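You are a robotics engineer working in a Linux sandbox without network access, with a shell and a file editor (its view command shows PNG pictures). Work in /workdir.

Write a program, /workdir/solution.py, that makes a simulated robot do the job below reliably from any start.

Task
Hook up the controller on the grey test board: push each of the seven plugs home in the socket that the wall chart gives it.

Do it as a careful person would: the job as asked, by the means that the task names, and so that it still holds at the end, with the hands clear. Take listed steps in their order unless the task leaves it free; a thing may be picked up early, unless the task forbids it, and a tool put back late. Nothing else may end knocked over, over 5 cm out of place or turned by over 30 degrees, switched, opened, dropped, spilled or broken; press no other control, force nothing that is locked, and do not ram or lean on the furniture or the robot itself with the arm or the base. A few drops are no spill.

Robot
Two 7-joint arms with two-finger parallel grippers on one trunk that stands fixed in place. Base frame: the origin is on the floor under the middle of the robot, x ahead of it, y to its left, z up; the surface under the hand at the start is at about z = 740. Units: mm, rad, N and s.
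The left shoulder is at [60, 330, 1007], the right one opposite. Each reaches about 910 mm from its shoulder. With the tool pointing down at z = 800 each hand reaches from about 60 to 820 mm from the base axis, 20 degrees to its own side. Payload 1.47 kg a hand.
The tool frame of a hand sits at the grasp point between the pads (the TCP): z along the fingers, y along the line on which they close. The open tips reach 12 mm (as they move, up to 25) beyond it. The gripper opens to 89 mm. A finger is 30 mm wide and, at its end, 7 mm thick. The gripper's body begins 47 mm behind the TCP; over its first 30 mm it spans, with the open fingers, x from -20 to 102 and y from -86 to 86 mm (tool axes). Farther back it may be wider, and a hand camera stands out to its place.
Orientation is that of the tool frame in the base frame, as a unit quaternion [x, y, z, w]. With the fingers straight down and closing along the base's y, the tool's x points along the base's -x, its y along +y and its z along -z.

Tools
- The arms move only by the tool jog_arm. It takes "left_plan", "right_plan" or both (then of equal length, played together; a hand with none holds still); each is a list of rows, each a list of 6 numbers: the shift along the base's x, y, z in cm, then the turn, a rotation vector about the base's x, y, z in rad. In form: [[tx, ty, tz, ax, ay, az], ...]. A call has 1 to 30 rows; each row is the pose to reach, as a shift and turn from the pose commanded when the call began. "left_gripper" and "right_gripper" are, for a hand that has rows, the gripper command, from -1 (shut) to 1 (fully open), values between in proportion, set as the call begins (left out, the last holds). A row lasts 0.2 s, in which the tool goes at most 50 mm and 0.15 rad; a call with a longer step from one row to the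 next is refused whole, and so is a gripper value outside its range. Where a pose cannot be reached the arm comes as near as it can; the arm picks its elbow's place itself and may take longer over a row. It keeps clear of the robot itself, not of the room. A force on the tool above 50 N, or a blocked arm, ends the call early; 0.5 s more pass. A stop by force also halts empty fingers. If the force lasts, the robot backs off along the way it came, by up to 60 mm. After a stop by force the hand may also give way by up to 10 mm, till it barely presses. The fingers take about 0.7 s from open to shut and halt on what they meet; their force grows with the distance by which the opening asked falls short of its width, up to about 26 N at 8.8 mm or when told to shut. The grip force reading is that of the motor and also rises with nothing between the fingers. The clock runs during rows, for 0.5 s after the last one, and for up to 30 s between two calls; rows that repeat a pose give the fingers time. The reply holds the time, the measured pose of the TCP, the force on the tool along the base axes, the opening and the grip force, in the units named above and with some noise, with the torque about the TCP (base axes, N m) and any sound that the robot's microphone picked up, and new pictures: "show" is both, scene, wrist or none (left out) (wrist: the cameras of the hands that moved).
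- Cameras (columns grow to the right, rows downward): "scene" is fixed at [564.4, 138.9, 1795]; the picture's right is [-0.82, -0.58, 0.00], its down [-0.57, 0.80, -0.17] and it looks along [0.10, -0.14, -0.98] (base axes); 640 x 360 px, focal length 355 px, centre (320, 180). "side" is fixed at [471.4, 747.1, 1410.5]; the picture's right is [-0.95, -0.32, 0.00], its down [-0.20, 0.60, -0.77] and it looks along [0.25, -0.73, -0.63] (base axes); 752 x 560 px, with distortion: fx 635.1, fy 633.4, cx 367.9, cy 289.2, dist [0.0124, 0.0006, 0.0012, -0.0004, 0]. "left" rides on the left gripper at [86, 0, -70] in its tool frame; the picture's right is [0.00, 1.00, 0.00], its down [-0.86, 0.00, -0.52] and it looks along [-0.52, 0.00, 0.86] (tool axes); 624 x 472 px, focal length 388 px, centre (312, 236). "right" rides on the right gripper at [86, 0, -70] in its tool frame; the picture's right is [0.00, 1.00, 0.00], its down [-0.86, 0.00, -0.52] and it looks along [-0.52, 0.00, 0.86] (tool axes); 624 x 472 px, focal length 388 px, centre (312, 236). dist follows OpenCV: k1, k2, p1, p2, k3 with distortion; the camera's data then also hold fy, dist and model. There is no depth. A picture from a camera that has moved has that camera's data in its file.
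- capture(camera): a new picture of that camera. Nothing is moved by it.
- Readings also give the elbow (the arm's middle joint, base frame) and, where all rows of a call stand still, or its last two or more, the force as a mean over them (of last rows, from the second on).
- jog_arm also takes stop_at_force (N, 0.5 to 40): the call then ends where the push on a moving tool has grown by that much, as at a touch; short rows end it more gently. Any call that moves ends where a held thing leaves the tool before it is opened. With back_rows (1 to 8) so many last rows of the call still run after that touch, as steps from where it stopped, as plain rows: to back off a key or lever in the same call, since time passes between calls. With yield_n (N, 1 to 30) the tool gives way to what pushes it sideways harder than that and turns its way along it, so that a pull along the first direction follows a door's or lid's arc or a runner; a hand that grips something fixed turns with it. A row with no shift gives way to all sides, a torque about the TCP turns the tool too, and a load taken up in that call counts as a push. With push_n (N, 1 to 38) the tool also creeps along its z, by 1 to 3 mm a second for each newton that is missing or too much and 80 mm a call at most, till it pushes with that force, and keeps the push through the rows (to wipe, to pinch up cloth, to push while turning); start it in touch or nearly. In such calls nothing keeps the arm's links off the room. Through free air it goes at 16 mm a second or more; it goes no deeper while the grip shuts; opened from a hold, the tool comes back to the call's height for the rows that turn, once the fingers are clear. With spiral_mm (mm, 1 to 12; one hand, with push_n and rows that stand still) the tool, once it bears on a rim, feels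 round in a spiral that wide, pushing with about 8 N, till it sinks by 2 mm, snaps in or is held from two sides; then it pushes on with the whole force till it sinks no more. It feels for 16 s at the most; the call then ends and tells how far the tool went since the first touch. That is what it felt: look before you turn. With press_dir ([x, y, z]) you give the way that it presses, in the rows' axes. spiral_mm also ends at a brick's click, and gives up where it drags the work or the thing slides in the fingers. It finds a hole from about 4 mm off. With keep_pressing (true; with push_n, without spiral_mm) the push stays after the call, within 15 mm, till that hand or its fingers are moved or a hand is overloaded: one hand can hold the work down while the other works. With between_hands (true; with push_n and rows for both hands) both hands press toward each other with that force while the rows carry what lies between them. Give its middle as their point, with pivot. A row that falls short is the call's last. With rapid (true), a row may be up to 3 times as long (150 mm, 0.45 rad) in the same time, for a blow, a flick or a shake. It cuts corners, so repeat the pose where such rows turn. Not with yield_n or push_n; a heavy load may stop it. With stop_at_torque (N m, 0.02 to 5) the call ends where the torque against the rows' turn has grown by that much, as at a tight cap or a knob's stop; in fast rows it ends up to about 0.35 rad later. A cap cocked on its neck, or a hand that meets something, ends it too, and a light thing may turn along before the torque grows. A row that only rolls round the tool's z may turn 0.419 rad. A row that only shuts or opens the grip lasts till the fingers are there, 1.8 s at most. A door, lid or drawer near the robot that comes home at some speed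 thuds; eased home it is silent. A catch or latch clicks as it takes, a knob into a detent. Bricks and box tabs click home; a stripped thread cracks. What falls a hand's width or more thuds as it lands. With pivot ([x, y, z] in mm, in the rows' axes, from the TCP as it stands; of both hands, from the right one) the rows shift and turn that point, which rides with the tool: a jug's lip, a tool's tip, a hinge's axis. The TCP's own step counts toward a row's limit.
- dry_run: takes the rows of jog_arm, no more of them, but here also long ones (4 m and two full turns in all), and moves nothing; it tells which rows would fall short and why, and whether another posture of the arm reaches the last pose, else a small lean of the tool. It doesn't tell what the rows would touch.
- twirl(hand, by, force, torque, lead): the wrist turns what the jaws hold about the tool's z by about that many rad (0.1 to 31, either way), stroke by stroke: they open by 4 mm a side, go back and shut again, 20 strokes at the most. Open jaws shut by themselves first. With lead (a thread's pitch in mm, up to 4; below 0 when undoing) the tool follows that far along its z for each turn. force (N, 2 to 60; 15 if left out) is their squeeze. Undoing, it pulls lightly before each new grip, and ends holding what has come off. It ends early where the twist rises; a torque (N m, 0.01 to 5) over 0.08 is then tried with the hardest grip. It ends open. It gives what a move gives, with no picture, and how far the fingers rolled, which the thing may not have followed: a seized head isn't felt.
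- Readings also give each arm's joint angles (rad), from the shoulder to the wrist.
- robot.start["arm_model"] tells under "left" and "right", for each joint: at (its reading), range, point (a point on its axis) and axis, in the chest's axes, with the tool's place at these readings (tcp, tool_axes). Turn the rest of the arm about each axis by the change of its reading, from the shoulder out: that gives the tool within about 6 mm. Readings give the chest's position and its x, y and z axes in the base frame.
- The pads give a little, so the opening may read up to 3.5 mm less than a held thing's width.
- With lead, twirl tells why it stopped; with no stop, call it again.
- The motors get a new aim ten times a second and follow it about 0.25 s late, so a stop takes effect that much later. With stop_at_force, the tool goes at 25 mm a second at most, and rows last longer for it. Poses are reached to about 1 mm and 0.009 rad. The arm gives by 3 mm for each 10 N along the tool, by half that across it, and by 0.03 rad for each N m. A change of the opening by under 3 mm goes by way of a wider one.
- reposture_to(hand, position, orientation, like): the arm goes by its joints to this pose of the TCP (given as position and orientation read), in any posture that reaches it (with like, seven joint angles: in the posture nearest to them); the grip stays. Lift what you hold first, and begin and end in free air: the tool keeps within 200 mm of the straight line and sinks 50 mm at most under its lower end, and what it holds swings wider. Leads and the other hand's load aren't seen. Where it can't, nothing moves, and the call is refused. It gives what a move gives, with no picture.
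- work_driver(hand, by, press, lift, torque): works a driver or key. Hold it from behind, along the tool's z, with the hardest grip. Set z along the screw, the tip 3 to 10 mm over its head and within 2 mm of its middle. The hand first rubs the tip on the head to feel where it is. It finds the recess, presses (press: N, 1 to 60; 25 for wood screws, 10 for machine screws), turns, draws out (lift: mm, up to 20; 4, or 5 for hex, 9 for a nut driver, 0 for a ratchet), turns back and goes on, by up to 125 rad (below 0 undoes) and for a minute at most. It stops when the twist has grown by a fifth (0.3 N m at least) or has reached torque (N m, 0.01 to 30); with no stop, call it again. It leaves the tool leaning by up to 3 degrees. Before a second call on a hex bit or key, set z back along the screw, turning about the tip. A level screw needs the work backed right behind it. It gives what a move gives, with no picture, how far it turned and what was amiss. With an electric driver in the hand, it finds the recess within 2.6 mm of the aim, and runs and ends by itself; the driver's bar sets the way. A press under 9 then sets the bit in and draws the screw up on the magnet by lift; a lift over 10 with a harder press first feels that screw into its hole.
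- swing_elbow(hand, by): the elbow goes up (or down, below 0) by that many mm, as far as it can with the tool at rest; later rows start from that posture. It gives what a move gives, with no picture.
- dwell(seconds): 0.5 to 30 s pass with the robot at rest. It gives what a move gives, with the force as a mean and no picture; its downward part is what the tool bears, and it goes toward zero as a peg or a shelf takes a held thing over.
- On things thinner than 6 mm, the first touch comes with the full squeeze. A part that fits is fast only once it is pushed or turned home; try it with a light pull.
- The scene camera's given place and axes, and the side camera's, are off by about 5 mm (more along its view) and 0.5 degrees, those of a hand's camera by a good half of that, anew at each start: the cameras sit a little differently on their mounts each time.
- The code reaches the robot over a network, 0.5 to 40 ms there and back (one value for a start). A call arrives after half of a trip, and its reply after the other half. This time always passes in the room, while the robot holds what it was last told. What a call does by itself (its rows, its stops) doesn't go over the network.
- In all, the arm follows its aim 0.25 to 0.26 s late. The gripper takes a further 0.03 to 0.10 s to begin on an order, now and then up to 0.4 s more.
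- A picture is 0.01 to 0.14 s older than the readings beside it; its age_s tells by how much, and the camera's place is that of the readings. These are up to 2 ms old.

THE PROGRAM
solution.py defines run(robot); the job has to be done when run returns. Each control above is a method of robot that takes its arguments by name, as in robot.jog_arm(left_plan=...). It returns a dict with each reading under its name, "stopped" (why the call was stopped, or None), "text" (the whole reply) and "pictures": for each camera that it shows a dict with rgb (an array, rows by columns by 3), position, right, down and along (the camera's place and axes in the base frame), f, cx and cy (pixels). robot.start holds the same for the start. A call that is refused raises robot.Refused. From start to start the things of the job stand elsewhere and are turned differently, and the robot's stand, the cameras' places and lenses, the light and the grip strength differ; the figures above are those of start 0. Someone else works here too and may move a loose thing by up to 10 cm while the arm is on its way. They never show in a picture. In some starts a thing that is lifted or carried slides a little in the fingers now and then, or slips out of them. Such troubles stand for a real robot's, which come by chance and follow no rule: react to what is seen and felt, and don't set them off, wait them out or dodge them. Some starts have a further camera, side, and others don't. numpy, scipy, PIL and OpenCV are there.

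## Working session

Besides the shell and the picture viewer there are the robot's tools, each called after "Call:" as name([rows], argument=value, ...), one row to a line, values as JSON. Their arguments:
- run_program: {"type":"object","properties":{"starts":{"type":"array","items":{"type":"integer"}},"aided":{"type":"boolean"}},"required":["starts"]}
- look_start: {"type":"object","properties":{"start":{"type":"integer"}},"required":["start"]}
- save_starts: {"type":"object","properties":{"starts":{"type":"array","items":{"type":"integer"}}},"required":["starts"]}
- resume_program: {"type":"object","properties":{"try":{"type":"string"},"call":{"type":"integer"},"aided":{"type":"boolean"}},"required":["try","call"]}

Start 0 reads:
time_s: 0.0
left_position: [417.4, 200.4, 1075.6]
left_orientation: [0.0, 1.0, 0.0, 0.0]
left_wrist_force: [0.2, -0.9, -0.5]
left_ft_torque: [0.04, 0.0, 0.02]
left_finger_gap: 88.8
left_grip_force: 0.1
left_joint angles: [0.661, -0.347, -0.258, 2.066, -0.089, 1.414, -2.709]
left_elbow: [28.6, 372.9, 1299.9]
right_position: [417.9, -199.2, 1021.0]
right_orientation: [0.0, 1.0, 0.0, 0.0]
right_wrist_force: [0.3, 0.3, -0.4]
right_ft_torque: [-0.06, -0.01, -0.02]
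right_finger_gap: 88.7
right_grip_force: 0.0
right_joint angles: [1.398, -0.548, -0.852, 2.199, -0.414, 1.344, -2.419]
right_elbow: [79.3, -459.2, 1274.1]
chest position: [0.0, 0.1, 1007.0]
chest axes: [[1.0, 0.0004, 0.0], [-0.0004, 1.0, 0.0], [0.0, 0.0, 1.0]]
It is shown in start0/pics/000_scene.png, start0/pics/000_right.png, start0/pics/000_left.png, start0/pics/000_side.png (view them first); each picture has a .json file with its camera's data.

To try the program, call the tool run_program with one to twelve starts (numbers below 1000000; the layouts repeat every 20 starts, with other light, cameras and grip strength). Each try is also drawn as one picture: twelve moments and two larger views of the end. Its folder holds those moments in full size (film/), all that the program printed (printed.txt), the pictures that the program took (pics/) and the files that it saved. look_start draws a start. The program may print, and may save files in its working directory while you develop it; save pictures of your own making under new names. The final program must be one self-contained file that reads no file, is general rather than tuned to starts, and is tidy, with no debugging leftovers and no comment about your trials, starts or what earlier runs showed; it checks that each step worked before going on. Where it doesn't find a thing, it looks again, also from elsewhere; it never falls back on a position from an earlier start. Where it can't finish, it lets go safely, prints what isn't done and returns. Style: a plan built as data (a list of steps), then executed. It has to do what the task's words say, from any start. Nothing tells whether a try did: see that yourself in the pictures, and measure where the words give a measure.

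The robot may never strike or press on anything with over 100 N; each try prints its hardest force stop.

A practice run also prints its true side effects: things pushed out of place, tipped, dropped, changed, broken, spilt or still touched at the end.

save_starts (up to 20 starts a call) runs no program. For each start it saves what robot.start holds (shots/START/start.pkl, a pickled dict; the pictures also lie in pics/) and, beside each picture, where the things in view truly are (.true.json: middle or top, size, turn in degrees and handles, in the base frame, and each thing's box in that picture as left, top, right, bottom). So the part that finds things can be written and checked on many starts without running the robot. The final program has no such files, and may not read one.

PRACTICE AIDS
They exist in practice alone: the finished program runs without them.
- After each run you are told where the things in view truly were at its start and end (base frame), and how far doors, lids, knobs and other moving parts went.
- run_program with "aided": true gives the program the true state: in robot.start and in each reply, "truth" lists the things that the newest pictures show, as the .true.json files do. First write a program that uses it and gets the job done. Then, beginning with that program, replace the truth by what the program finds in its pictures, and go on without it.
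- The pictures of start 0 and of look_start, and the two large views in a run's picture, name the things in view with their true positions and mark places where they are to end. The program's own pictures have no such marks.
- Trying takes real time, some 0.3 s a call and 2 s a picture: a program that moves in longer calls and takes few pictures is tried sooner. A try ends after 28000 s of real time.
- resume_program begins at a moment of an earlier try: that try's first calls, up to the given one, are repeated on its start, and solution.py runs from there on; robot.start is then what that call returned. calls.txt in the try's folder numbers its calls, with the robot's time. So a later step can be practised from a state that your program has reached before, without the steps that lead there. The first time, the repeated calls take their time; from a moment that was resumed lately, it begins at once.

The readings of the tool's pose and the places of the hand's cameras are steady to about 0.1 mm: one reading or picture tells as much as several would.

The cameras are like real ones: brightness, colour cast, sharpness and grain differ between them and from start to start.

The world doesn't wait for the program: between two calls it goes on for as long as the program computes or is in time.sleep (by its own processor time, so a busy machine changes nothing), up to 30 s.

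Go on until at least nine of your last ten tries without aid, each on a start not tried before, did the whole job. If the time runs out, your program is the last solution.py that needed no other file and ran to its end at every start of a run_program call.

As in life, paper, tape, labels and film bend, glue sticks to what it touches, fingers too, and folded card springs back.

```bash
cd /workdir; ls -laR . | head -50; cat start0/pics/*.json; nproc; free -g; python3 -c "import cv2, numpy, scipy; print(cv2.__version__, numpy.__version__, scipy.__version__)"
```

```text
.:
total 16
drwxr-xr-x  4 agent agent 4096 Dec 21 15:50 .
drwxr-xr-x 22 root  root  4096 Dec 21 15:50 ..
drwxr-xr-x  2 agent agent 4096 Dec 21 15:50 pics
drwxr-xr-x  3 agent agent 4096 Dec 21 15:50 start0

./pics:
total 8
drwxr-xr-x 2 agent agent 4096 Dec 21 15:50 .
drwxr-xr-x 4 agent agent 4096 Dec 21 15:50 ..

./start0:
total 12
drwxr-xr-x 3 agent agent 4096 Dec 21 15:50 .
drwxr-xr-x 4 agent agent 4096 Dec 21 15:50 ..
drwxr-xr-x 2 agent agent 4096 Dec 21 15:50 pics

./start0/pics:
total 1688
drwxr-xr-x 2 agent agent   4096 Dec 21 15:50 .
drwxr-xr-x 3 agent agent   4096 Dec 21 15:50 ..
-rw-r--r-- 1 agent agent    193 Jan  1  1970 000_left.json
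-rw-r--r-- 1 agent agent 402190 Jan  1  1970 000_left.png
-rw-r--r-- 1 agent agent    194 Jan  1  1970 000_right.json
-rw-r--r-- 1 agent agent 351495 Jan  1  1970 000_right.png
-rw-r--r-- 1 agent agent    197 Jan  1  1970 000_scene.json
-rw-r--r-- 1 agent agent 339748 Jan  1  1970 000_scene.png
-rw-r--r-- 1 agent agent    274 Jan  1  1970 000_side.json
-rw-r--r-- 1 agent agent 602234 Jan  1  1970 000_side.png
{"position": [331.2, 199.9, 1144.9], "right": [-0.001, 1.0, 0.0021], "down": [0.8558, -0.0002, 0.5173], "along": [0.5173, 0.0023, -0.8558], "f": 388.3, "cx": 312.0, "cy": 236.0, "age_s": 0.047}{"position": [331.3, -200.1, 1090.9], "right": [-0.0013, 1.0, 0.0019], "down": [0.8556, 0.0001, 0.5175], "along": [0.5175, 0.0023, -0.8556], "f": 388.3, "cx": 312.0, "cy": 236.0, "age_s": 0.025}{"position": [564.4, 138.9, 1795.0], "right": [-0.8166, -0.5772, 0.0], "down": [-0.5685, 0.8042, -0.1731], "along": [0.0999, -0.1414, -0.9849], "f": 355.0, "cx": 320.0, "cy": 180.0, "age_s": 0.039}{"position": [471.4, 747.1, 1410.5], "right": [-0.9468, -0.3217, 0.0], "down": [-0.2035, 0.5989, -0.7745], "along": [0.2492, -0.7333, -0.6326], "f": 635.1, "cx": 367.9, "cy": 289.2, "fy": 633.4, "dist": [0.0124, 0.0006, 0.0012, -0.0004, 0], "model": "radial", "age_s": 0.02}2
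               total        used        free      shared  buff/cache   available
Mem:               3           0           3           0           0           3
Swap:              0           0           0
4.12.0 2.3.5 1.16.1
```

View /workdir/start0/pics/000_scene.png

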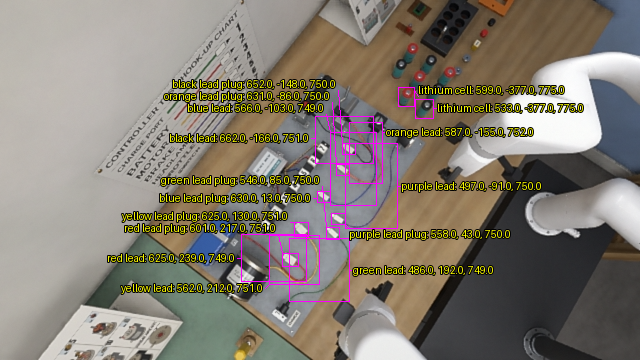

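View /workdir/start0/pics/000_right.png

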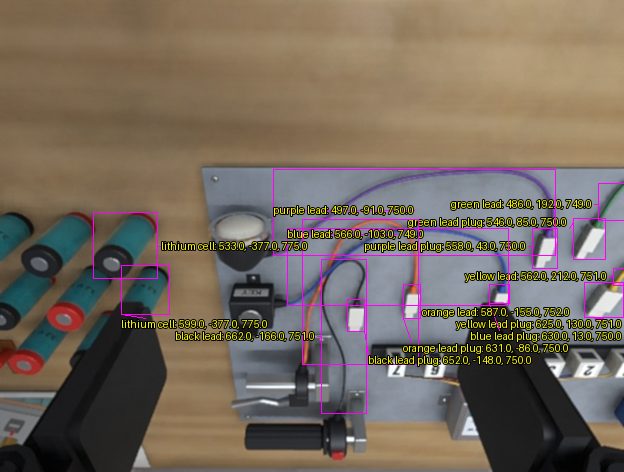

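View /workdir/start0/pics/000_left.png

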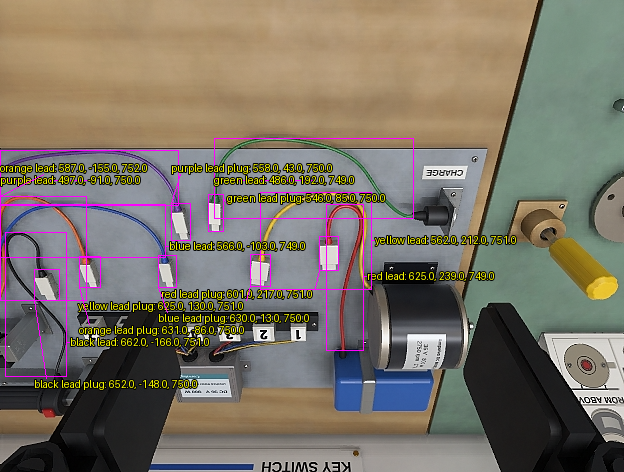

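View /workdir/start0/pics/000_side.png

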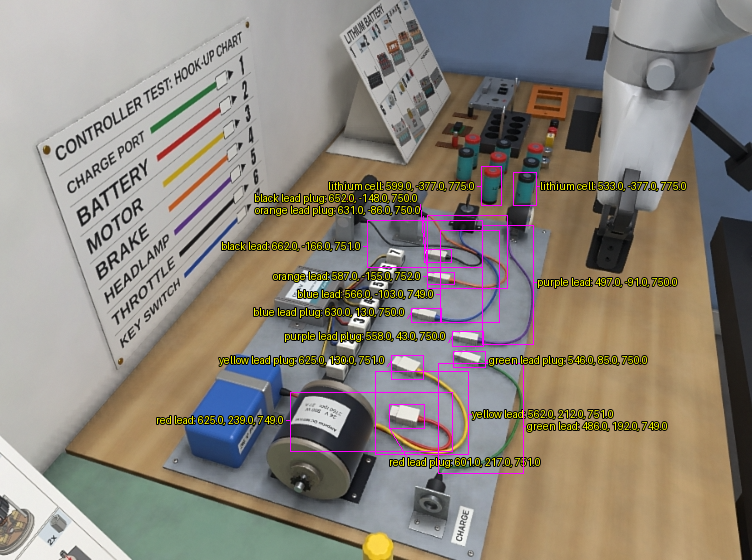

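Call:
save_starts(starts=[0,1,2,3,4,5,6,7,8,9,10,11,12,13,14,15,16,17,18,19])

```text
shots/0: start.pkl, pics/000_scene.true.json, pics/000_right.true.json, pics/000_left.true.json, pics/000_side.true.json
shots/1: start.pkl, pics/000_scene.true.json, pics/000_right.true.json, pics/000_left.true.json, pics/000_side.true.json
shots/2: start.pkl, pics/000_scene.true.json, pics/000_right.true.json, pics/000_left.true.json, pics/000_side.true.json
shots/3: start.pkl, pics/000_scene.true.json, pics/000_right.true.json, pics/000_left.true.json, pics/000_side.true.json
shots/4: start.pkl, pics/000_scene.true.json, pics/000_right.true.json, pics/000_left.true.json, pics/000_side.true.json
shots/5: start.pkl, pics/000_scene.true.json, pics/000_right.true.json, pics/000_left.true.json, pics/000_side.true.json
shots/6: start.pkl, pics/000_scene.true.json, pics/000_right.true.json, pics/000_left.true.json, pics/000_side.true.json
shots/7: start.pkl, pics/000_scene.true.json, pics/000_right.true.json, pics/000_left.true.json, pics/000_side.true.json
shots/8: start.pkl, pics/000_scene.true.json, pics/000_right.true.json, pics/000_left.true.json, pics/000_side.true.json
shots/9: start.pkl, pics/000_scene.true.json, pics/000_right.true.json, pics/000_left.true.json, pics/000_side.true.json
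shots/10: start.pkl, pics/000_scene.true.json, pics/000_right.true.json, pics/000_left.true.json, pics/000_side.true.json
shots/11: start.pkl, pics/000_scene.true.json, pics/000_right.true.json, pics/000_left.true.json, pics/000_side.true.json
shots/12: start.pkl, pics/000_scene.true.json, pics/000_right.true.json, pics/000_left.true.json, pics/000_side.true.json
shots/13: start.pkl, pics/000_scene.true.json, pics/000_right.true.json, pics/000_left.true.json, pics/000_side.true.json
shots/14: start.pkl, pics/000_scene.true.json, pics/000_right.true.json, pics/000_left.true.json, pics/000_side.true.json
shots/15: start.pkl, pics/000_scene.true.json, pics/000_right.true.json, pics/000_left.true.json, pics/000_side.true.json
shots/16: start.pkl, pics/000_scene.true.json, pics/000_right.true.json, pics/000_left.true.json, pics/000_side.true.json
shots/17: start.pkl, pics/000_scene.true.json, pics/000_right.true.json, pics/000_left.true.json, pics/000_side.true.json
shots/18: start.pkl, pics/000_scene.true.json, pics/000_right.true.json, pics/000_left.true.json, pics/000_side.true.json
shots/19: start.pkl, pics/000_scene.true.json, pics/000_right.true.json, pics/000_left.true.json, pics/000_side.true.json
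```

```bash
cd /workdir; ls -la shots/0 shots/0/pics; cat shots/0/pics/000_left.true.json; echo; python3 -c "
import pickle
s=pickle.load(open('shots/0/start.pkl','rb'))
for k,v in s.items():
    if k=='pictures':
        for c,p in v.items(): print(c,{a:(b if a!='rgb' else b.shape) for a,b in p.items()})
    else: print(k,v)
"
```

```text
shots/0:
total 3652
drwxr-xr-x  3 agent agent    4096 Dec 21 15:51 .
drwxr-xr-x 22 agent agent    4096 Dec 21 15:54 ..
drwxr-xr-x  2 agent agent    4096 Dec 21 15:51 pics
-rw-r--r--  1 agent agent 3726913 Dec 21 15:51 start.pkl

shots/0/pics:
total 1684
drwxr-xr-x 2 agent agent   4096 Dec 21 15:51 .
drwxr-xr-x 3 agent agent   4096 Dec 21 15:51 ..
-rw-r--r-- 1 agent agent    193 Jan  1  1970 000_left.json
-rw-r--r-- 1 agent agent 399692 Jan  1  1970 000_left.png
-rw-r--r-- 1 agent agent   2984 Jan  1  1970 000_left.true.json
-rw-r--r-- 1 agent agent    194 Jan  1  1970 000_right.json
-rw-r--r-- 1 agent agent 349265 Jan  1  1970 000_right.png
-rw-r--r-- 1 agent agent   2996 Jan  1  1970 000_right.true.json
-rw-r--r-- 1 agent agent    197 Jan  1  1970 000_scene.json
-rw-r--r-- 1 agent agent 328325 Jan  1  1970 000_scene.png
-rw-r--r-- 1 agent agent   3053 Jan  1  1970 000_scene.true.json
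-rw-r--r-- 1 agent agent    274 Jan  1  1970 000_side.json
-rw-r--r-- 1 agent agent 596111 Jan  1  1970 000_side.png
-rw-r--r-- 1 agent agent   3055 Jan  1  1970 000_side.true.json
{"time_s": 0.0, "things": [{"name": "red lead", "centre": [625.0, 239.0, 749.0], "corners": [[539.0, 224.0, 748.0], [754.0, 240.0, 762.0], [754.0, 240.0, 762.0], [542.0, 250.0, 746.0]], "top_z": 762.0, "box": [326, 204, 363, 350]}, {"name": "red lead plug", "centre": [601.0, 217.0, 751.0], "size": [22.0, 14.0, 38.0], "yaw": -88.0, "tilt": 90, "foot_top_z": [744.0, 758.0], "box": [319, 236, 338, 270]}, {"name": "yellow lead", "centre": [562.0, 212.0, 751.0], "corners": [[533.0, 174.0, 746.0], [601.0, 135.0, 751.0], [633.0, 267.0, 774.0], [536.0, 252.0, 747.0]], "top_z": 774.0, "box": [260, 192, 371, 289]}, {"name": "yellow lead plug", "centre": [625.0, 130.0, 751.0], "size": [22.0, 14.0, 38.0], "yaw": -101.0, "tilt": 90, "foot_top_z": [744.0, 758.0], "box": [250, 254, 270, 286]}, {"name": "green lead", "centre": [486.0, 192.0, 749.0], "corners": [[471.0, 109.0, 746.0], [521.0, 88.0, 750.0], [533.0, 306.0, 774.0], [533.0, 306.0, 774.0]], "top_z": 775.0, "box": [214, 138, 413, 218]}, {"name": "green lead plug", "centre": [546.0, 85.0, 750.0], "size": [14.0, 12.0, 38.0], "yaw": -97.0, "tilt": 90, "foot_top_z": [744.0, 756.0], "box": [208, 194, 223, 231]}, {"name": "purple lead", "centre": [497.0, -91.0, 750.0], "corners": [[487.0, 23.0, 747.0], [540.0, -237.0, 780.0], [540.0, -237.0, 780.0], [533.0, 42.0, 750.0]], "top_z": 781.0, "box": [0, 150, 178, 205]}, {"name": "purple lead plug", "centre": [558.0, 43.0, 750.0], "size": [14.0, 12.0, 38.0], "yaw": -88.0, "tilt": 90, "foot_top_z": [744.0, 756.0], "box": [171, 203, 190, 240]}, {"name": "blue lead", "centre": [566.0, -103.0, 749.0], "corners": [[556.0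, -9.0, 746.0], [623.0, -228.0, 758.0], [623.0, -228.0, 758.0], [605.0, 13.0, 750.0]], "top_z": 758.0, "box": [0, 204, 165, 257]}, {"name": "blue lead plug", "centre": [630.0, 13.0, 750.0], "size": [14.0, 12.0, 38.0], "yaw": -90.0, "tilt": 90, "foot_top_z": [744.0, 756.0], "box": [158, 255, 176, 287]}, {"name": "orange lead", "centre": [587.0, -155.0, 752.0], "corners": [[524.0, -125.0, 746.0], [647.0, -204.0, 751.0], [685.0, -208.0, 788.0], [606.0, -86.0, 750.0]], "top_z": 789.0, "box": [0, 196, 86, 300]}, {"name": "orange lead plug", "centre": [631.0, -86.0, 750.0], "size": [14.0, 12.0, 38.0], "yaw": -90.0, "tilt": 90, "foot_top_z": [744.0, 756.0], "box": [79, 256, 100, 287]}, {"name": "black lead", "centre": [662.0, -166.0, 751.0], "corners": [[578.0, -171.0, 746.0], [784.0, -164.0, 782.0], [784.0, -164.0, 782.0], [578.0, -148.0, 746.0]], "top_z": 783.0, "box": [5, 232, 66, 376]}, {"name": "black lead plug", "centre": [652.0, -148.0, 750.0], "size": [17.0, 12.0, 38.0], "yaw": -91.0, "tilt": 90, "foot_top_z": [744.0, 756.0], "box": [34, 269, 59, 300]}, {"name": "lithium cell", "centre": [533.0, -377.0, 775.0], "size": [32.0, 32.0, 70.0], "yaw": -90.0, "tilt": 180, "foot_top_z": [740.0, 810.0]}, {"name": "lithium cell", "centre": [599.0, -377.0, 775.0], "size": [32.0, 32.0, 70.0], "yaw": -90.0, "tilt": 0, "foot_top_z": [740.0, 810.0]}]}
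stopped None
text time_s: 0.0
left_position: [417.4, 200.4, 1075.6]
left_orientation: [0.0, 1.0, 0.0, 0.0]
left_wrist_force: [0.2, -0.9, -0.5]
left_ft_torque: [0.04, 0.0, 0.02]
left_finger_gap: 88.8
left_grip_force: 0.1
left_joint angles: [0.661, -0.347, -0.258, 2.066, -0.089, 1.414, -2.709]
left_elbow: [28.6, 372.9, 1299.9]
right_position: [417.9, -199.2, 1021.0]
right_orientation: [0.0, 1.0, 0.0, 0.0]
right_wrist_force: [0.3, 0.3, -0.4]
right_ft_torque: [-0.06, -0.01, -0.02]
right_finger_gap: 88.7
right_grip_force: 0.0
right_joint angles: [1.398, -0.548, -0.852, 2.199, -0.414, 1.344, -2.419]
right_elbow: [79.3, -459.2, 1274.1]
chest position: [0.0, 0.1, 1007.0]
chest axes: [[1.0, 0.0004, 0.0], [-0.0004, 1.0, 0.0], [0.0, 0.0, 1.0]]
time_s 0.0
left_position [417.4, 200.4, 1075.6]
left_orientation [0.0, 1.0, 0.0, 0.0]
left_wrist_force [0.2, -0.9, -0.5]
left_ft_torque [0.04, 0.0, 0.02]
left_finger_gap 88.8
left_grip_force 0.1
left_joint angles [0.661, -0.347, -0.258, 2.066, -0.089, 1.414, -2.709]
left_elbow [28.6, 372.9, 1299.9]
right_position [417.9, -199.2, 1021.0]
right_orientation [0.0, 1.0, 0.0, 0.0]
right_wrist_force [0.3, 0.3, -0.4]
right_ft_torque [-0.06, -0.01, -0.02]
right_finger_gap 88.7
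right_grip_force 0.0
right_joint angles [1.398, -0.548, -0.852, 2.199, -0.414, 1.344, -2.419]
right_elbow [79.3, -459.2, 1274.1]
chest position [0.0, 0.1, 1007.0]
chest axes [[1.0, 0.0004, 0.0], [-0.0004, 1.0, 0.0], [0.0, 0.0, 1.0]]
scene {'position': array([ 564.4,  138.9, 1795. ]), 'right': array([-0.8166, -0.5772,  0.    ]), 'down': array([-0.5685,  0.8042, -0.1731]), 'along': array([ 0.0999, -0.1414, -0.9849]), 'f': 355.0, 'cx': 320.0, 'cy': 180.0, 'age_s': 0.039, 'rgb': (360, 640, 3)}
right {'position': array([ 331.3, -200.1, 1090.9]), 'right': array([-0.0013,  1.    ,  0.0019]), 'down': array([8.556e-01, 1.000e-04, 5.175e-01]), 'along': array([ 0.5175,  0.0023, -0.8556]), 'f': 388.3, 'cx': 312.0, 'cy': 236.0, 'age_s': 0.025, 'rgb': (472, 624, 3)}
left {'position': array([ 331.2,  199.9, 1144.9]), 'right': array([-0.001 ,  1.    ,  0.0021]), 'down': array([ 8.558e-01, -2.000e-04,  5.173e-01]), 'along': array([ 0.5173,  0.0023, -0.8558]), 'f': 388.3, 'cx': 312.0, 'cy': 236.0, 'age_s': 0.047, 'rgb': (472, 624, 3)}
side {'position': array([ 471.4,  747.1, 1410.5]), 'right': array([-0.9468, -0.3217,  0.    ]), 'down': array([-0.2035,  0.5989, -0.7745]), 'along': array([ 0.2492, -0.7333, -0.6326]), 'f': 635.1, 'cx': 367.9, 'cy': 289.2, 'fy': 633.4, 'dist': array([ 0.0124,  0.0006,  0.0012, -0.0004,  0.    ]), 'model': 'radial', 'age_s': 0.02, 'rgb': (560, 752, 3)}
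arm_model {'left': {'at': [0.66148, -0.34732, -0.25813, 2.0656, -0.08814, 1.41319, -2.70927], 'range': [[-3.05433, 3.05433], [-2.02458, 2.05949], [-3.05433, 3.05433], [-0.05236, 3.15905], [-3.05433, 3.05433], [-1.65806, 3.10669], [-3.05433, 3.05433]], 'point': [[60.0, 330.0, 0.0], [60.0, 330.0, 0.0], [-18.7, 391.3, 275.5], [27.2, 372.5, 292.8], [348.2, 232.0, 315.3], [348.2, 232.0, 315.3], [417.3, 200.2, 218.3]], 'axis': [[0.0, 0.0, -1.0], [0.6143, 0.789, 0.0], [0.2685, -0.2091, -0.9403], [0.4046, 0.9104, -0.0869], [-0.8969, 0.4135, 0.157], [0.4187, 0.9081, 0.0001], [0.0, -0.0001, 1.0]], 'slides': [False, False, False, False, False, False, False], 'tcp': [417.3, 200.2, 68.5], 'tool_axes': [[-1.0, -0.0003, 0.0], [-0.0003, 1.0, 0.0001], [0.0, 0.0001, -1.0]]}, 'right': {'at': [1.39818, -0.54734, -0.85155, 2.19842, -0.41364, 1.34478, -2.41868], 'range': [[-3.05433, 3.05433], [-2.02458, 2.05949], [-3.05433, 3.05433], [-0.05236, 3.15905], [-3.05433, 3.05433], [-1.65806, 3.10669], [-3.05433, 3.05433]], 'point': [[60.0, -330.0, 0.0], [60.0, -330.0, 0.0], [33.8, -480.2, 250.2], [77.8, -457.9, 268.2], [360.5, -249.8, 260.7], [360.5, -249.8, 260.7], [417.5, -199.5, 163.7]], 'axis': [[0.0, 0.0, 1.0], [-0.9851, 0.1717, 0.0], [-0.0894, -0.5127, 0.8539], [-0.5387, 0.746, 0.3915], [0.7306, 0.6451, -0.2239], [-0.6619, 0.7496, -0.0002], [0.0003, 0.0, -1.0]], 'slides': [False, False, False, False, False, False, False], 'tcp': [417.6, -199.5, 13.9], 'tool_axes': [[-1.0, -0.0004, -0.0003], [-0.0004, 1.0, 0.0], [0.0003, 0.0, -1.0]]}}
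```

```bash
cd /workdir; mkdir -p dev; cat > dev/mont.py <<'E'
import sys,cv2,numpy as np
def mont(files,cols,out,scale=1.0,labels=None):
    ims=[cv2.imread(f) if isinstance(f,str) else f for f in files]
    ims=[cv2.resize(i,None,fx=scale,fy=scale,interpolation=cv2.INTER_CUBIC if scale>1 else cv2.INTER_AREA) for i in ims]
    h=max(i.shape[0] for i in ims);w=max(i.shape[1] for i in ims)
    rows=(len(ims)+cols-1)//cols
    M=np.zeros((rows*h,cols*w,3),np.uint8)
    for k,i in enumerate(ims):
        M[k//cols*h:k//cols*h+i.shape[0],k%cols*w:k%cols*w+i.shape[1]]=i
        t=labels[k] if labels else (files[k][-32:] if isinstance(files[k],str) else str(k))
        cv2.putText(M,t,(k%cols*w+3,k//cols*h+14),0,0.45,(0,255,255),1)
    cv2.imwrite(out,M)
if __name__=='__main__':
    mont(sys.argv[4:],int(sys.argv[2]),sys.argv[1],float(sys.argv[3]))
E
python3 dev/mont.py dev/m1.png 3 0.85 shots/{0,1,2,3,4,5,6,7,8}/pics/000_side.png
python3 dev/mont.py dev/m2.png 3 0.85 shots/{9,10,11,12,13,14,15,16,17}/pics/000_side.png
python3 dev/mont.py dev/m3.png 3 1 shots/{0,1,2,3,4,5,6,7,8,9,10,11}/pics/000_scene.png
python3 - <<'E'
import json,pickle,numpy as np
for s in range(20):
    th={}
    for c in ['scene','left','right','side']:
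        for t in json.load(open(f'shots/{s}/pics/000_{c}.true.json'))['things']:
            th[t['name']]=t
    st=pickle.load(open(f'shots/{s}/start.pkl','rb'))
    print(s,st['left_position'],st['right_position'],st['chest position'],[k for k in th if 'lead' not in k])
    for n,t in sorted(th.items(),key=lambda x:-x[1]['centre'][1]):
        if 'plug' in n: print('   ',n,t['centre'],t['size'],t['yaw'],t['tilt'],t['foot_top_z'])
E
```

```text
0 [417.4, 200.4, 1075.6] [417.9, -199.2, 1021.0] [0.0, 0.1, 1007.0] ['lithium cell']
    red lead plug [601.0, 217.0, 751.0] [22.0, 14.0, 38.0] -88.0 90 [744.0, 758.0]
    yellow lead plug [625.0, 130.0, 751.0] [22.0, 14.0, 38.0] -101.0 90 [744.0, 758.0]
    green lead plug [546.0, 85.0, 750.0] [14.0, 12.0, 38.0] -97.0 90 [744.0, 756.0]
    purple lead plug [558.0, 43.0, 750.0] [14.0, 12.0, 38.0] -88.0 90 [744.0, 756.0]
    blue lead plug [630.0, 13.0, 750.0] [14.0, 12.0, 38.0] -90.0 90 [744.0, 756.0]
    orange lead plug [631.0, -86.0, 750.0] [14.0, 12.0, 38.0] -90.0 90 [744.0, 756.0]
    black lead plug [652.0, -148.0, 750.0] [17.0, 12.0, 38.0] -91.0 90 [744.0, 756.0]
1 [362.1, 149.0, 1086.7] [438.4, -148.1, 1012.3] [0.1, 0.0, 1007.0] ['lithium cell']
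    red lead plug [613.0, 215.0, 751.0] [22.0, 14.0, 38.0] -79.0 90 [744.0, 758.0]
    yellow lead plug [630.0, 143.0, 751.0] [22.0, 14.0, 38.0] -92.0 90 [744.0, 758.0]
    green lead plug [614.0, 80.0, 750.0] [14.0, 12.0, 38.0] -101.0 90 [744.0, 756.0]
    purple lead plug [598.0, 31.0, 750.0] [14.0, 12.0, 38.0] -78.0 90 [744.0, 756.0]
    blue lead plug [582.0, -16.0, 750.0] [14.0, 12.0, 38.0] -79.0 90 [744.0, 756.0]
    orange lead plug [616.0, -54.0, 750.0] [14.0, 12.0, 38.0] -100.0 90 [744.0, 756.0]
    black lead plug [660.0, -129.0, 750.0] [17.0, 12.0, 38.0] -86.0 90 [744.0, 756.0]
2 [410.2, 214.2, 1049.0] [441.3, -139.7, 1066.4] [0.1, 0.1, 1006.9] ['yellow nut driver', 'lithium cell']
    red lead plug [574.0, 222.0, 751.0] [22.0, 14.0, 38.0] -87.0 90 [744.0, 758.0]
    yellow lead plug [606.0, 165.0, 751.0] [22.0, 14.0, 38.0] -89.0 90 [744.0, 758.0]
    green lead plug [602.0, 105.0, 750.0] [14.0, 12.0, 38.0] -101.0 90 [744.0, 756.0]
    purple lead plug [566.0, 27.0, 750.0] [14.0, 12.0, 38.0] -81.0 90 [744.0, 756.0]
    blue lead plug [624.0, 14.0, 750.0] [14.0, 12.0, 38.0] -92.0 90 [744.0, 756.0]
    orange lead plug [572.0, -63.0, 750.0] [14.0, 12.0, 38.0] -93.0 90 [744.0, 756.0]
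    black lead plug [592.0, -128.0, 750.0] [17.0, 12.0, 38.0] -84.0 90 [744.0, 756.0]
3 [431.5, 314.8, 1030.9] [450.9, -104.4, 1031.4] [0.1, -0.1, 1007.1] ['lithium cell']
    red lead plug [633.0, 306.0, 751.0] [22.0, 14.0, 38.0] -84.0 90 [744.0, 758.0]
    yellow lead plug [632.0, 226.0, 751.0] [22.0, 14.0, 38.0] -99.0 90 [744.0, 758.0]
    green lead plug [579.0, 188.0, 750.0] [14.0, 12.0, 38.0] -94.0 90 [744.0, 756.0]
    purple lead plug [591.0, 137.0, 750.0] [14.0, 12.0, 38.0] -83.0 90 [744.0, 756.0]
    blue lead plug [589.0, 98.0, 750.0] [14.0, 12.0, 38.0] -91.0 90 [744.0, 756.0]
    orange lead plug [580.0, 21.0, 750.0] [14.0, 12.0, 38.0] -98.0 90 [744.0, 756.0]
    black lead plug [642.0, -37.0, 750.0] [17.0, 12.0, 38.0] -86.0 90 [744.0, 756.0]
4 [362.6, 147.9, 1092.2] [428.1, -175.8, 1010.1] [-0.2, -0.1, 1006.9] ['lithium cell']
    red lead plug [605.0, 177.0, 751.0] [22.0, 14.0, 38.0] -83.0 90 [744.0, 758.0]
    yellow lead plug [579.0, 136.0, 751.0] [22.0, 14.0, 38.0] -91.0 90 [744.0, 758.0]
    green lead plug [555.0, 97.0, 750.0] [14.0, 12.0, 38.0] -93.0 90 [744.0, 756.0]
    purple lead plug [609.0, 37.0, 750.0] [14.0, 12.0, 38.0] -76.0 90 [744.0, 756.0]
    blue lead plug [626.0, -29.0, 750.0] [14.0, 12.0, 38.0] -88.0 90 [744.0, 756.0]
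    orange lead plug [569.0, -64.0, 750.0] [14.0, 12.0, 38.0] -91.0 90 [744.0, 756.0]
    black lead plug [627.0, -97.0, 750.0] [17.0, 12.0, 38.0] -93.0 90 [744.0, 756.0]
5 [416.5, 201.3, 1017.8] [429.8, -171.5, 1012.9] [-0.2, -0.0, 1006.9] ['lithium cell', 'yellow nut driver']
    red lead plug [573.0, 172.0, 751.0] [22.0, 14.0, 38.0] -91.0 90 [744.0, 758.0]
    yellow lead plug [563.0, 118.0, 751.0] [22.0, 14.0, 38.0] -89.0 90 [744.0, 758.0]
    green lead plug [568.0, 70.0, 750.0] [14.0, 12.0, 38.0] -95.0 90 [744.0, 756.0]
    purple lead plug [619.0, 21.0, 750.0] [14.0, 12.0, 38.0] -79.0 90 [744.0, 756.0]
    blue lead plug [559.0, -12.0, 750.0] [14.0, 12.0, 38.0] -82.0 90 [744.0, 756.0]
    orange lead plug [596.0, -61.0, 750.0] [14.0, 12.0, 38.0] -98.0 90 [744.0, 756.0]
    black lead plug [636.0, -150.0, 750.0] [17.0, 12.0, 38.0] -85.0 90 [744.0, 756.0]
6 [443.9, 130.8, 1043.3] [405.3, -223.4, 1049.8] [0.1, -0.2, 1006.9] ['yellow nut driver', 'lithium cell']
    red lead plug [579.0, 74.0, 751.0] [22.0, 14.0, 38.0] -89.0 90 [744.0, 758.0]
    yellow lead plug [604.0, 27.0, 751.0] [22.0, 14.0, 38.0] -91.0 90 [744.0, 758.0]
    green lead plug [553.0, -12.0, 750.0] [14.0, 12.0, 38.0] -99.0 90 [744.0, 756.0]
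    purple lead plug [618.0, -59.0, 750.0] [14.0, 12.0, 38.0] -89.0 90 [744.0, 756.0]
    blue lead plug [613.0, -109.0, 750.0] [14.0, 12.0, 38.0] -79.0 90 [744.0, 756.0]
    orange lead plug [632.0, -199.0, 750.0] [14.0, 12.0, 38.0] -102.0 90 [744.0, 756.0]
    black lead plug [626.0, -244.0, 750.0] [17.0, 12.0, 38.0] -86.0 90 [744.0, 756.0]
7 [354.5, 165.9, 1092.0] [425.5, -182.4, 1014.0] [0.1, 0.0, 1007.2] ['lithium cell']
    red lead plug [613.0, 200.0, 751.0] [22.0, 14.0, 38.0] -84.0 90 [744.0, 758.0]
    yellow lead plug [565.0, 124.0, 751.0] [22.0, 14.0, 38.0] -96.0 90 [744.0, 758.0]
    green lead plug [573.0, 80.0, 750.0] [14.0, 12.0, 38.0] -99.0 90 [744.0, 756.0]
    purple lead plug [574.0, 24.0, 750.0] [14.0, 12.0, 38.0] -88.0 90 [744.0, 756.0]
    blue lead plug [558.0, -19.0, 750.0] [14.0, 12.0, 38.0] -85.0 90 [744.0, 756.0]
    orange lead plug [624.0, -65.0, 750.0] [14.0, 12.0, 38.0] -98.0 90 [744.0, 756.0]
    black lead plug [619.0, -109.0, 750.0] [17.0, 12.0, 38.0] -86.0 90 [744.0, 756.0]
8 [432.7, 164.2, 1047.9] [436.2, -155.0, 1064.9] [-0.0, -0.1, 1006.9] ['lithium cell', 'yellow nut driver']
    red lead plug [611.0, 212.0, 751.0] [22.0, 14.0, 38.0] -92.0 90 [744.0, 758.0]
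    yellow lead plug [636.0, 153.0, 751.0] [22.0, 14.0, 38.0] -93.0 90 [744.0, 758.0]
    green lead plug [592.0, 97.0, 750.0] [14.0, 12.0, 38.0] -101.0 90 [744.0, 756.0]
    purple lead plug [617.0, 22.0, 750.0] [14.0, 12.0, 38.0] -76.0 90 [744.0, 756.0]
    blue lead plug [630.0, -28.0, 750.0] [14.0, 12.0, 38.0] -79.0 90 [744.0, 756.0]
    orange lead plug [581.0, -70.0, 750.0] [14.0, 12.0, 38.0] -92.0 90 [744.0, 756.0]
    black lead plug [642.0, -98.0, 750.0] [17.0, 12.0, 38.0] -89.0 90 [744.0, 756.0]
9 [434.0, 160.7, 1008.3] [416.3, -202.5, 1030.5] [-0.0, 0.1, 1006.9] ['lithium cell']
    red lead plug [567.0, 201.0, 751.0] [22.0, 14.0, 38.0] -81.0 90 [744.0, 758.0]
    yellow lead plug [591.0, 144.0, 751.0] [22.0, 14.0, 38.0] -87.0 90 [744.0, 758.0]
    green lead plug [565.0, 75.0, 750.0] [14.0, 12.0, 38.0] -96.0 90 [744.0, 756.0]
    purple lead plug [574.0, 18.0, 750.0] [14.0, 12.0, 38.0] -88.0 90 [744.0, 756.0]
    blue lead plug [604.0, -16.0, 750.0] [14.0, 12.0, 38.0] -81.0 90 [744.0, 756.0]
    orange lead plug [581.0, -96.0, 750.0] [14.0, 12.0, 38.0] -95.0 90 [744.0, 756.0]
    black lead plug [602.0, -148.0, 750.0] [17.0, 12.0, 38.0] -81.0 90 [744.0, 756.0]
10 [415.8, 203.2, 1065.2] [429.2, -173.9, 1051.5] [-0.0, -0.1, 1006.9] ['yellow nut driver', 'lithium cell']
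    red lead plug [604.0, 124.0, 751.0] [22.0, 14.0, 38.0] -91.0 90 [744.0, 758.0]
    yellow lead plug [596.0, 76.0, 751.0] [22.0, 14.0, 38.0] -98.0 90 [744.0, 758.0]
    green lead plug [597.0, 31.0, 750.0] [14.0, 12.0, 38.0] -96.0 90 [744.0, 756.0]
    purple lead plug [615.0, -26.0, 750.0] [14.0, 12.0, 38.0] -82.0 90 [744.0, 756.0]
    blue lead plug [613.0, -60.0, 750.0] [14.0, 12.0, 38.0] -88.0 90 [744.0, 756.0]
    orange lead plug [630.0, -148.0, 750.0] [14.0, 12.0, 38.0] -98.0 90 [744.0, 756.0]
    black lead plug [599.0, -195.0, 752.0] [17.0, 12.0, 38.0] -89.0 93 [744.0, 760.0]
11 [434.7, 158.8, 1038.9] [446.0, -123.6, 992.2] [0.0, 0.1, 1007.1] ['lithium cell']
    red lead plug [588.0, 186.0, 751.0] [22.0, 14.0, 38.0] -78.0 90 [744.0, 758.0]
    yellow lead plug [596.0, 133.0, 751.0] [22.0, 14.0, 38.0] -93.0 90 [744.0, 758.0]
    green lead plug [605.0, 85.0, 750.0] [14.0, 12.0, 38.0] -97.0 90 [744.0, 756.0]
    purple lead plug [593.0, 32.0, 750.0] [14.0, 12.0, 38.0] -81.0 90 [744.0, 756.0]
    blue lead plug [595.0, -32.0, 750.0] [14.0, 12.0, 38.0] -90.0 90 [744.0, 756.0]
    orange lead plug [583.0, -96.0, 750.0] [14.0, 12.0, 38.0] -96.0 90 [744.0, 756.0]
    black lead plug [659.0, -150.0, 750.0] [17.0, 12.0, 38.0] -83.0 90 [744.0, 756.0]
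12 [376.4, 269.3, 1069.1] [446.2, -122.6, 1012.4] [-0.0, -0.1, 1006.9] ['lithium cell']
    red lead plug [627.0, 236.0, 751.0] [22.0, 14.0, 38.0] -81.0 90 [744.0, 758.0]
    yellow lead plug [566.0, 205.0, 751.0] [22.0, 14.0, 38.0] -96.0 90 [744.0, 758.0]
    green lead plug [556.0, 157.0, 750.0] [14.0, 12.0, 38.0] -93.0 90 [744.0, 756.0]
    purple lead plug [575.0, 83.0, 750.0] [14.0, 12.0, 38.0] -83.0 90 [744.0, 756.0]
    blue lead plug [561.0, 24.0, 750.0] [14.0, 12.0, 38.0] -91.0 90 [744.0, 756.0]
    orange lead plug [585.0, -25.0, 750.0] [14.0, 12.0, 38.0] -89.0 90 [744.0, 756.0]
    black lead plug [620.0, -62.0, 750.0] [17.0, 12.0, 38.0] -84.0 90 [744.0, 756.0]
13 [427.2, 177.8, 1002.8] [485.4, -223.0, 1000.2] [-0.0, 0.0, 1007.2] ['lithium cell']
    red lead plug [640.0, 206.0, 751.0] [22.0, 14.0, 38.0] -85.0 90 [744.0, 758.0]
    yellow lead plug [639.0, 151.0, 751.0] [22.0, 14.0, 38.0] -95.0 90 [744.0, 758.0]
    green lead plug [595.0, 102.0, 750.0] [14.0, 12.0, 38.0] -105.0 90 [744.0, 756.0]
    purple lead plug [602.0, 21.0, 750.0] [14.0, 12.0, 38.0] -83.0 90 [744.0, 756.0]
    blue lead plug [564.0, -13.0, 750.0] [14.0, 12.0, 38.0] -90.0 90 [744.0, 756.0]
    orange lead plug [580.0, -71.0, 750.0] [14.0, 12.0, 38.0] -87.0 90 [744.0, 756.0]
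    black lead plug [602.0, -133.0, 750.0] [17.0, 12.0, 38.0] -82.0 90 [744.0, 756.0]
14 [435.4, 156.9, 1021.8] [554.3, -264.5, 1004.5] [-0.1, -0.2, 1006.8] ['lithium cell']
    red lead plug [568.0, 178.0, 751.0] [22.0, 14.0, 38.0] -87.0 90 [744.0, 758.0]
    yellow lead plug [624.0, 149.0, 751.0] [22.0, 14.0, 38.0] -94.0 90 [744.0, 758.0]
    green lead plug [548.0, 70.0, 750.0] [14.0, 12.0, 38.0] -99.0 90 [744.0, 756.0]
    purple lead plug [588.0, 38.0, 750.0] [14.0, 12.0, 38.0] -89.0 90 [744.0, 756.0]
    blue lead plug [584.0, -17.0, 750.0] [14.0, 12.0, 38.0] -92.0 90 [744.0, 756.0]
    orange lead plug [596.0, -50.0, 750.0] [14.0, 12.0, 38.0] -91.0 90 [744.0, 756.0]
    black lead plug [598.0, -117.0, 750.0] [17.0, 12.0, 38.0] -90.0 90 [744.0, 756.0]
15 [380.0, 264.2, 1058.8] [451.0, -103.6, 992.5] [0.1, -0.2, 1007.1] ['lithium cell']
    red lead plug [582.0, 237.0, 751.0] [22.0, 14.0, 38.0] -88.0 90 [744.0, 758.0]
    yellow lead plug [623.0, 170.0, 751.0] [22.0, 14.0, 38.0] -87.0 90 [744.0, 758.0]
    green lead plug [545.0, 153.0, 750.0] [14.0, 12.0, 38.0] -90.0 90 [744.0, 756.0]
    purple lead plug [621.0, 66.0, 750.0] [14.0, 12.0, 38.0] -85.0 90 [744.0, 756.0]
    blue lead plug [563.0, 31.0, 750.0] [14.0, 12.0, 38.0] -86.0 90 [744.0, 756.0]
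    orange lead plug [573.0, -24.0, 750.0] [14.0, 12.0, 38.0] -101.0 90 [744.0, 756.0]
    black lead plug [587.0, -74.0, 750.0] [17.0, 12.0, 38.0] -86.0 90 [744.0, 756.0]
16 [407.3, 219.8, 1072.3] [374.8, -112.8, 1080.1] [-0.1, 0.0, 1007.0] ['lithium cell', 'yellow nut driver']
    red lead plug [584.0, 229.0, 751.0] [22.0, 14.0, 38.0] -87.0 90 [744.0, 758.0]
    yellow lead plug [602.0, 183.0, 751.0] [22.0, 14.0, 38.0] -96.0 90 [744.0, 758.0]
    green lead plug [608.0, 139.0, 750.0] [14.0, 12.0, 38.0] -97.0 90 [744.0, 756.0]
    purple lead plug [626.0, 77.0, 750.0] [14.0, 12.0, 38.0] -90.0 90 [744.0, 756.0]
    blue lead plug [565.0, 27.0, 750.0] [14.0, 12.0, 38.0] -81.0 90 [744.0, 756.0]
    orange lead plug [623.0, 3.0, 750.0] [14.0, 12.0, 38.0] -96.0 90 [744.0, 756.0]
    black lead plug [600.0, -86.0, 750.0] [17.0, 12.0, 38.0] -87.0 90 [744.0, 756.0]
17 [352.3, 170.7, 1101.8] [450.1, -107.7, 1035.5] [-0.1, -0.1, 1007.0] ['lithium cell']
    red lead plug [643.0, 233.0, 751.0] [22.0, 14.0, 38.0] -78.0 90 [744.0, 758.0]
    yellow lead plug [571.0, 197.0, 751.0] [22.0, 14.0, 38.0] -96.0 90 [744.0, 758.0]
    green lead plug [592.0, 161.0, 750.0] [14.0, 12.0, 38.0] -91.0 90 [744.0, 756.0]
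    purple lead plug [553.0, 102.0, 750.0] [14.0, 12.0, 38.0] -87.0 90 [744.0, 756.0]
    blue lead plug [599.0, 68.0, 750.0] [14.0, 12.0, 38.0] -90.0 90 [744.0, 756.0]
    orange lead plug [643.0, -17.0, 750.0] [14.0, 12.0, 38.0] -94.0 90 [744.0, 756.0]
    black lead plug [657.0, -94.0, 750.0] [17.0, 12.0, 38.0] -85.0 90 [744.0, 756.0]
18 [426.6, 179.5, 1001.4] [429.6, -172.3, 1060.4] [0.1, 0.1, 1007.1] ['yellow nut driver', 'lithium cell']
    red lead plug [621.0, 188.0, 751.0] [22.0, 14.0, 38.0] -79.0 90 [744.0, 758.0]
    yellow lead plug [590.0, 132.0, 751.0] [22.0, 14.0, 38.0] -89.0 90 [744.0, 758.0]
    green lead plug [571.0, 74.0, 750.0] [14.0, 12.0, 38.0] -100.0 90 [744.0, 756.0]
    purple lead plug [624.0, 36.0, 750.0] [14.0, 12.0, 38.0] -80.0 90 [744.0, 756.0]
    blue lead plug [605.0, -16.0, 750.0] [14.0, 12.0, 38.0] -83.0 90 [744.0, 756.0]
    orange lead plug [574.0, -52.0, 750.0] [14.0, 12.0, 38.0] -100.0 90 [744.0, 756.0]
    black lead plug [645.0, -141.0, 750.0] [17.0, 12.0, 38.0] -90.0 90 [744.0, 756.0]
19 [417.5, 200.1, 1091.9] [411.8, -210.8, 1068.8] [0.0, -0.2, 1007.1] ['yellow nut driver', 'lithium cell']
    red lead plug [608.0, 173.0, 751.0] [22.0, 14.0, 38.0] -87.0 90 [744.0, 758.0]
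    yellow lead plug [600.0, 96.0, 751.0] [22.0, 14.0, 38.0] -91.0 90 [744.0, 758.0]
    green lead plug [554.0, 22.0, 750.0] [14.0, 12.0, 38.0] -103.0 90 [744.0, 756.0]
    purple lead plug [606.0, -23.0, 750.0] [14.0, 12.0, 38.0] -82.0 90 [744.0, 756.0]
    blue lead plug [602.0, -75.0, 750.0] [14.0, 12.0, 38.0] -82.0 90 [744.0, 756.0]
    orange lead plug [639.0, -109.0, 750.0] [14.0, 12.0, 38.0] -97.0 90 [744.0, 756.0]
    black lead plug [632.0, -157.0, 750.0] [17.0, 12.0, 38.0] -88.0 90 [744.0, 756.0]
```

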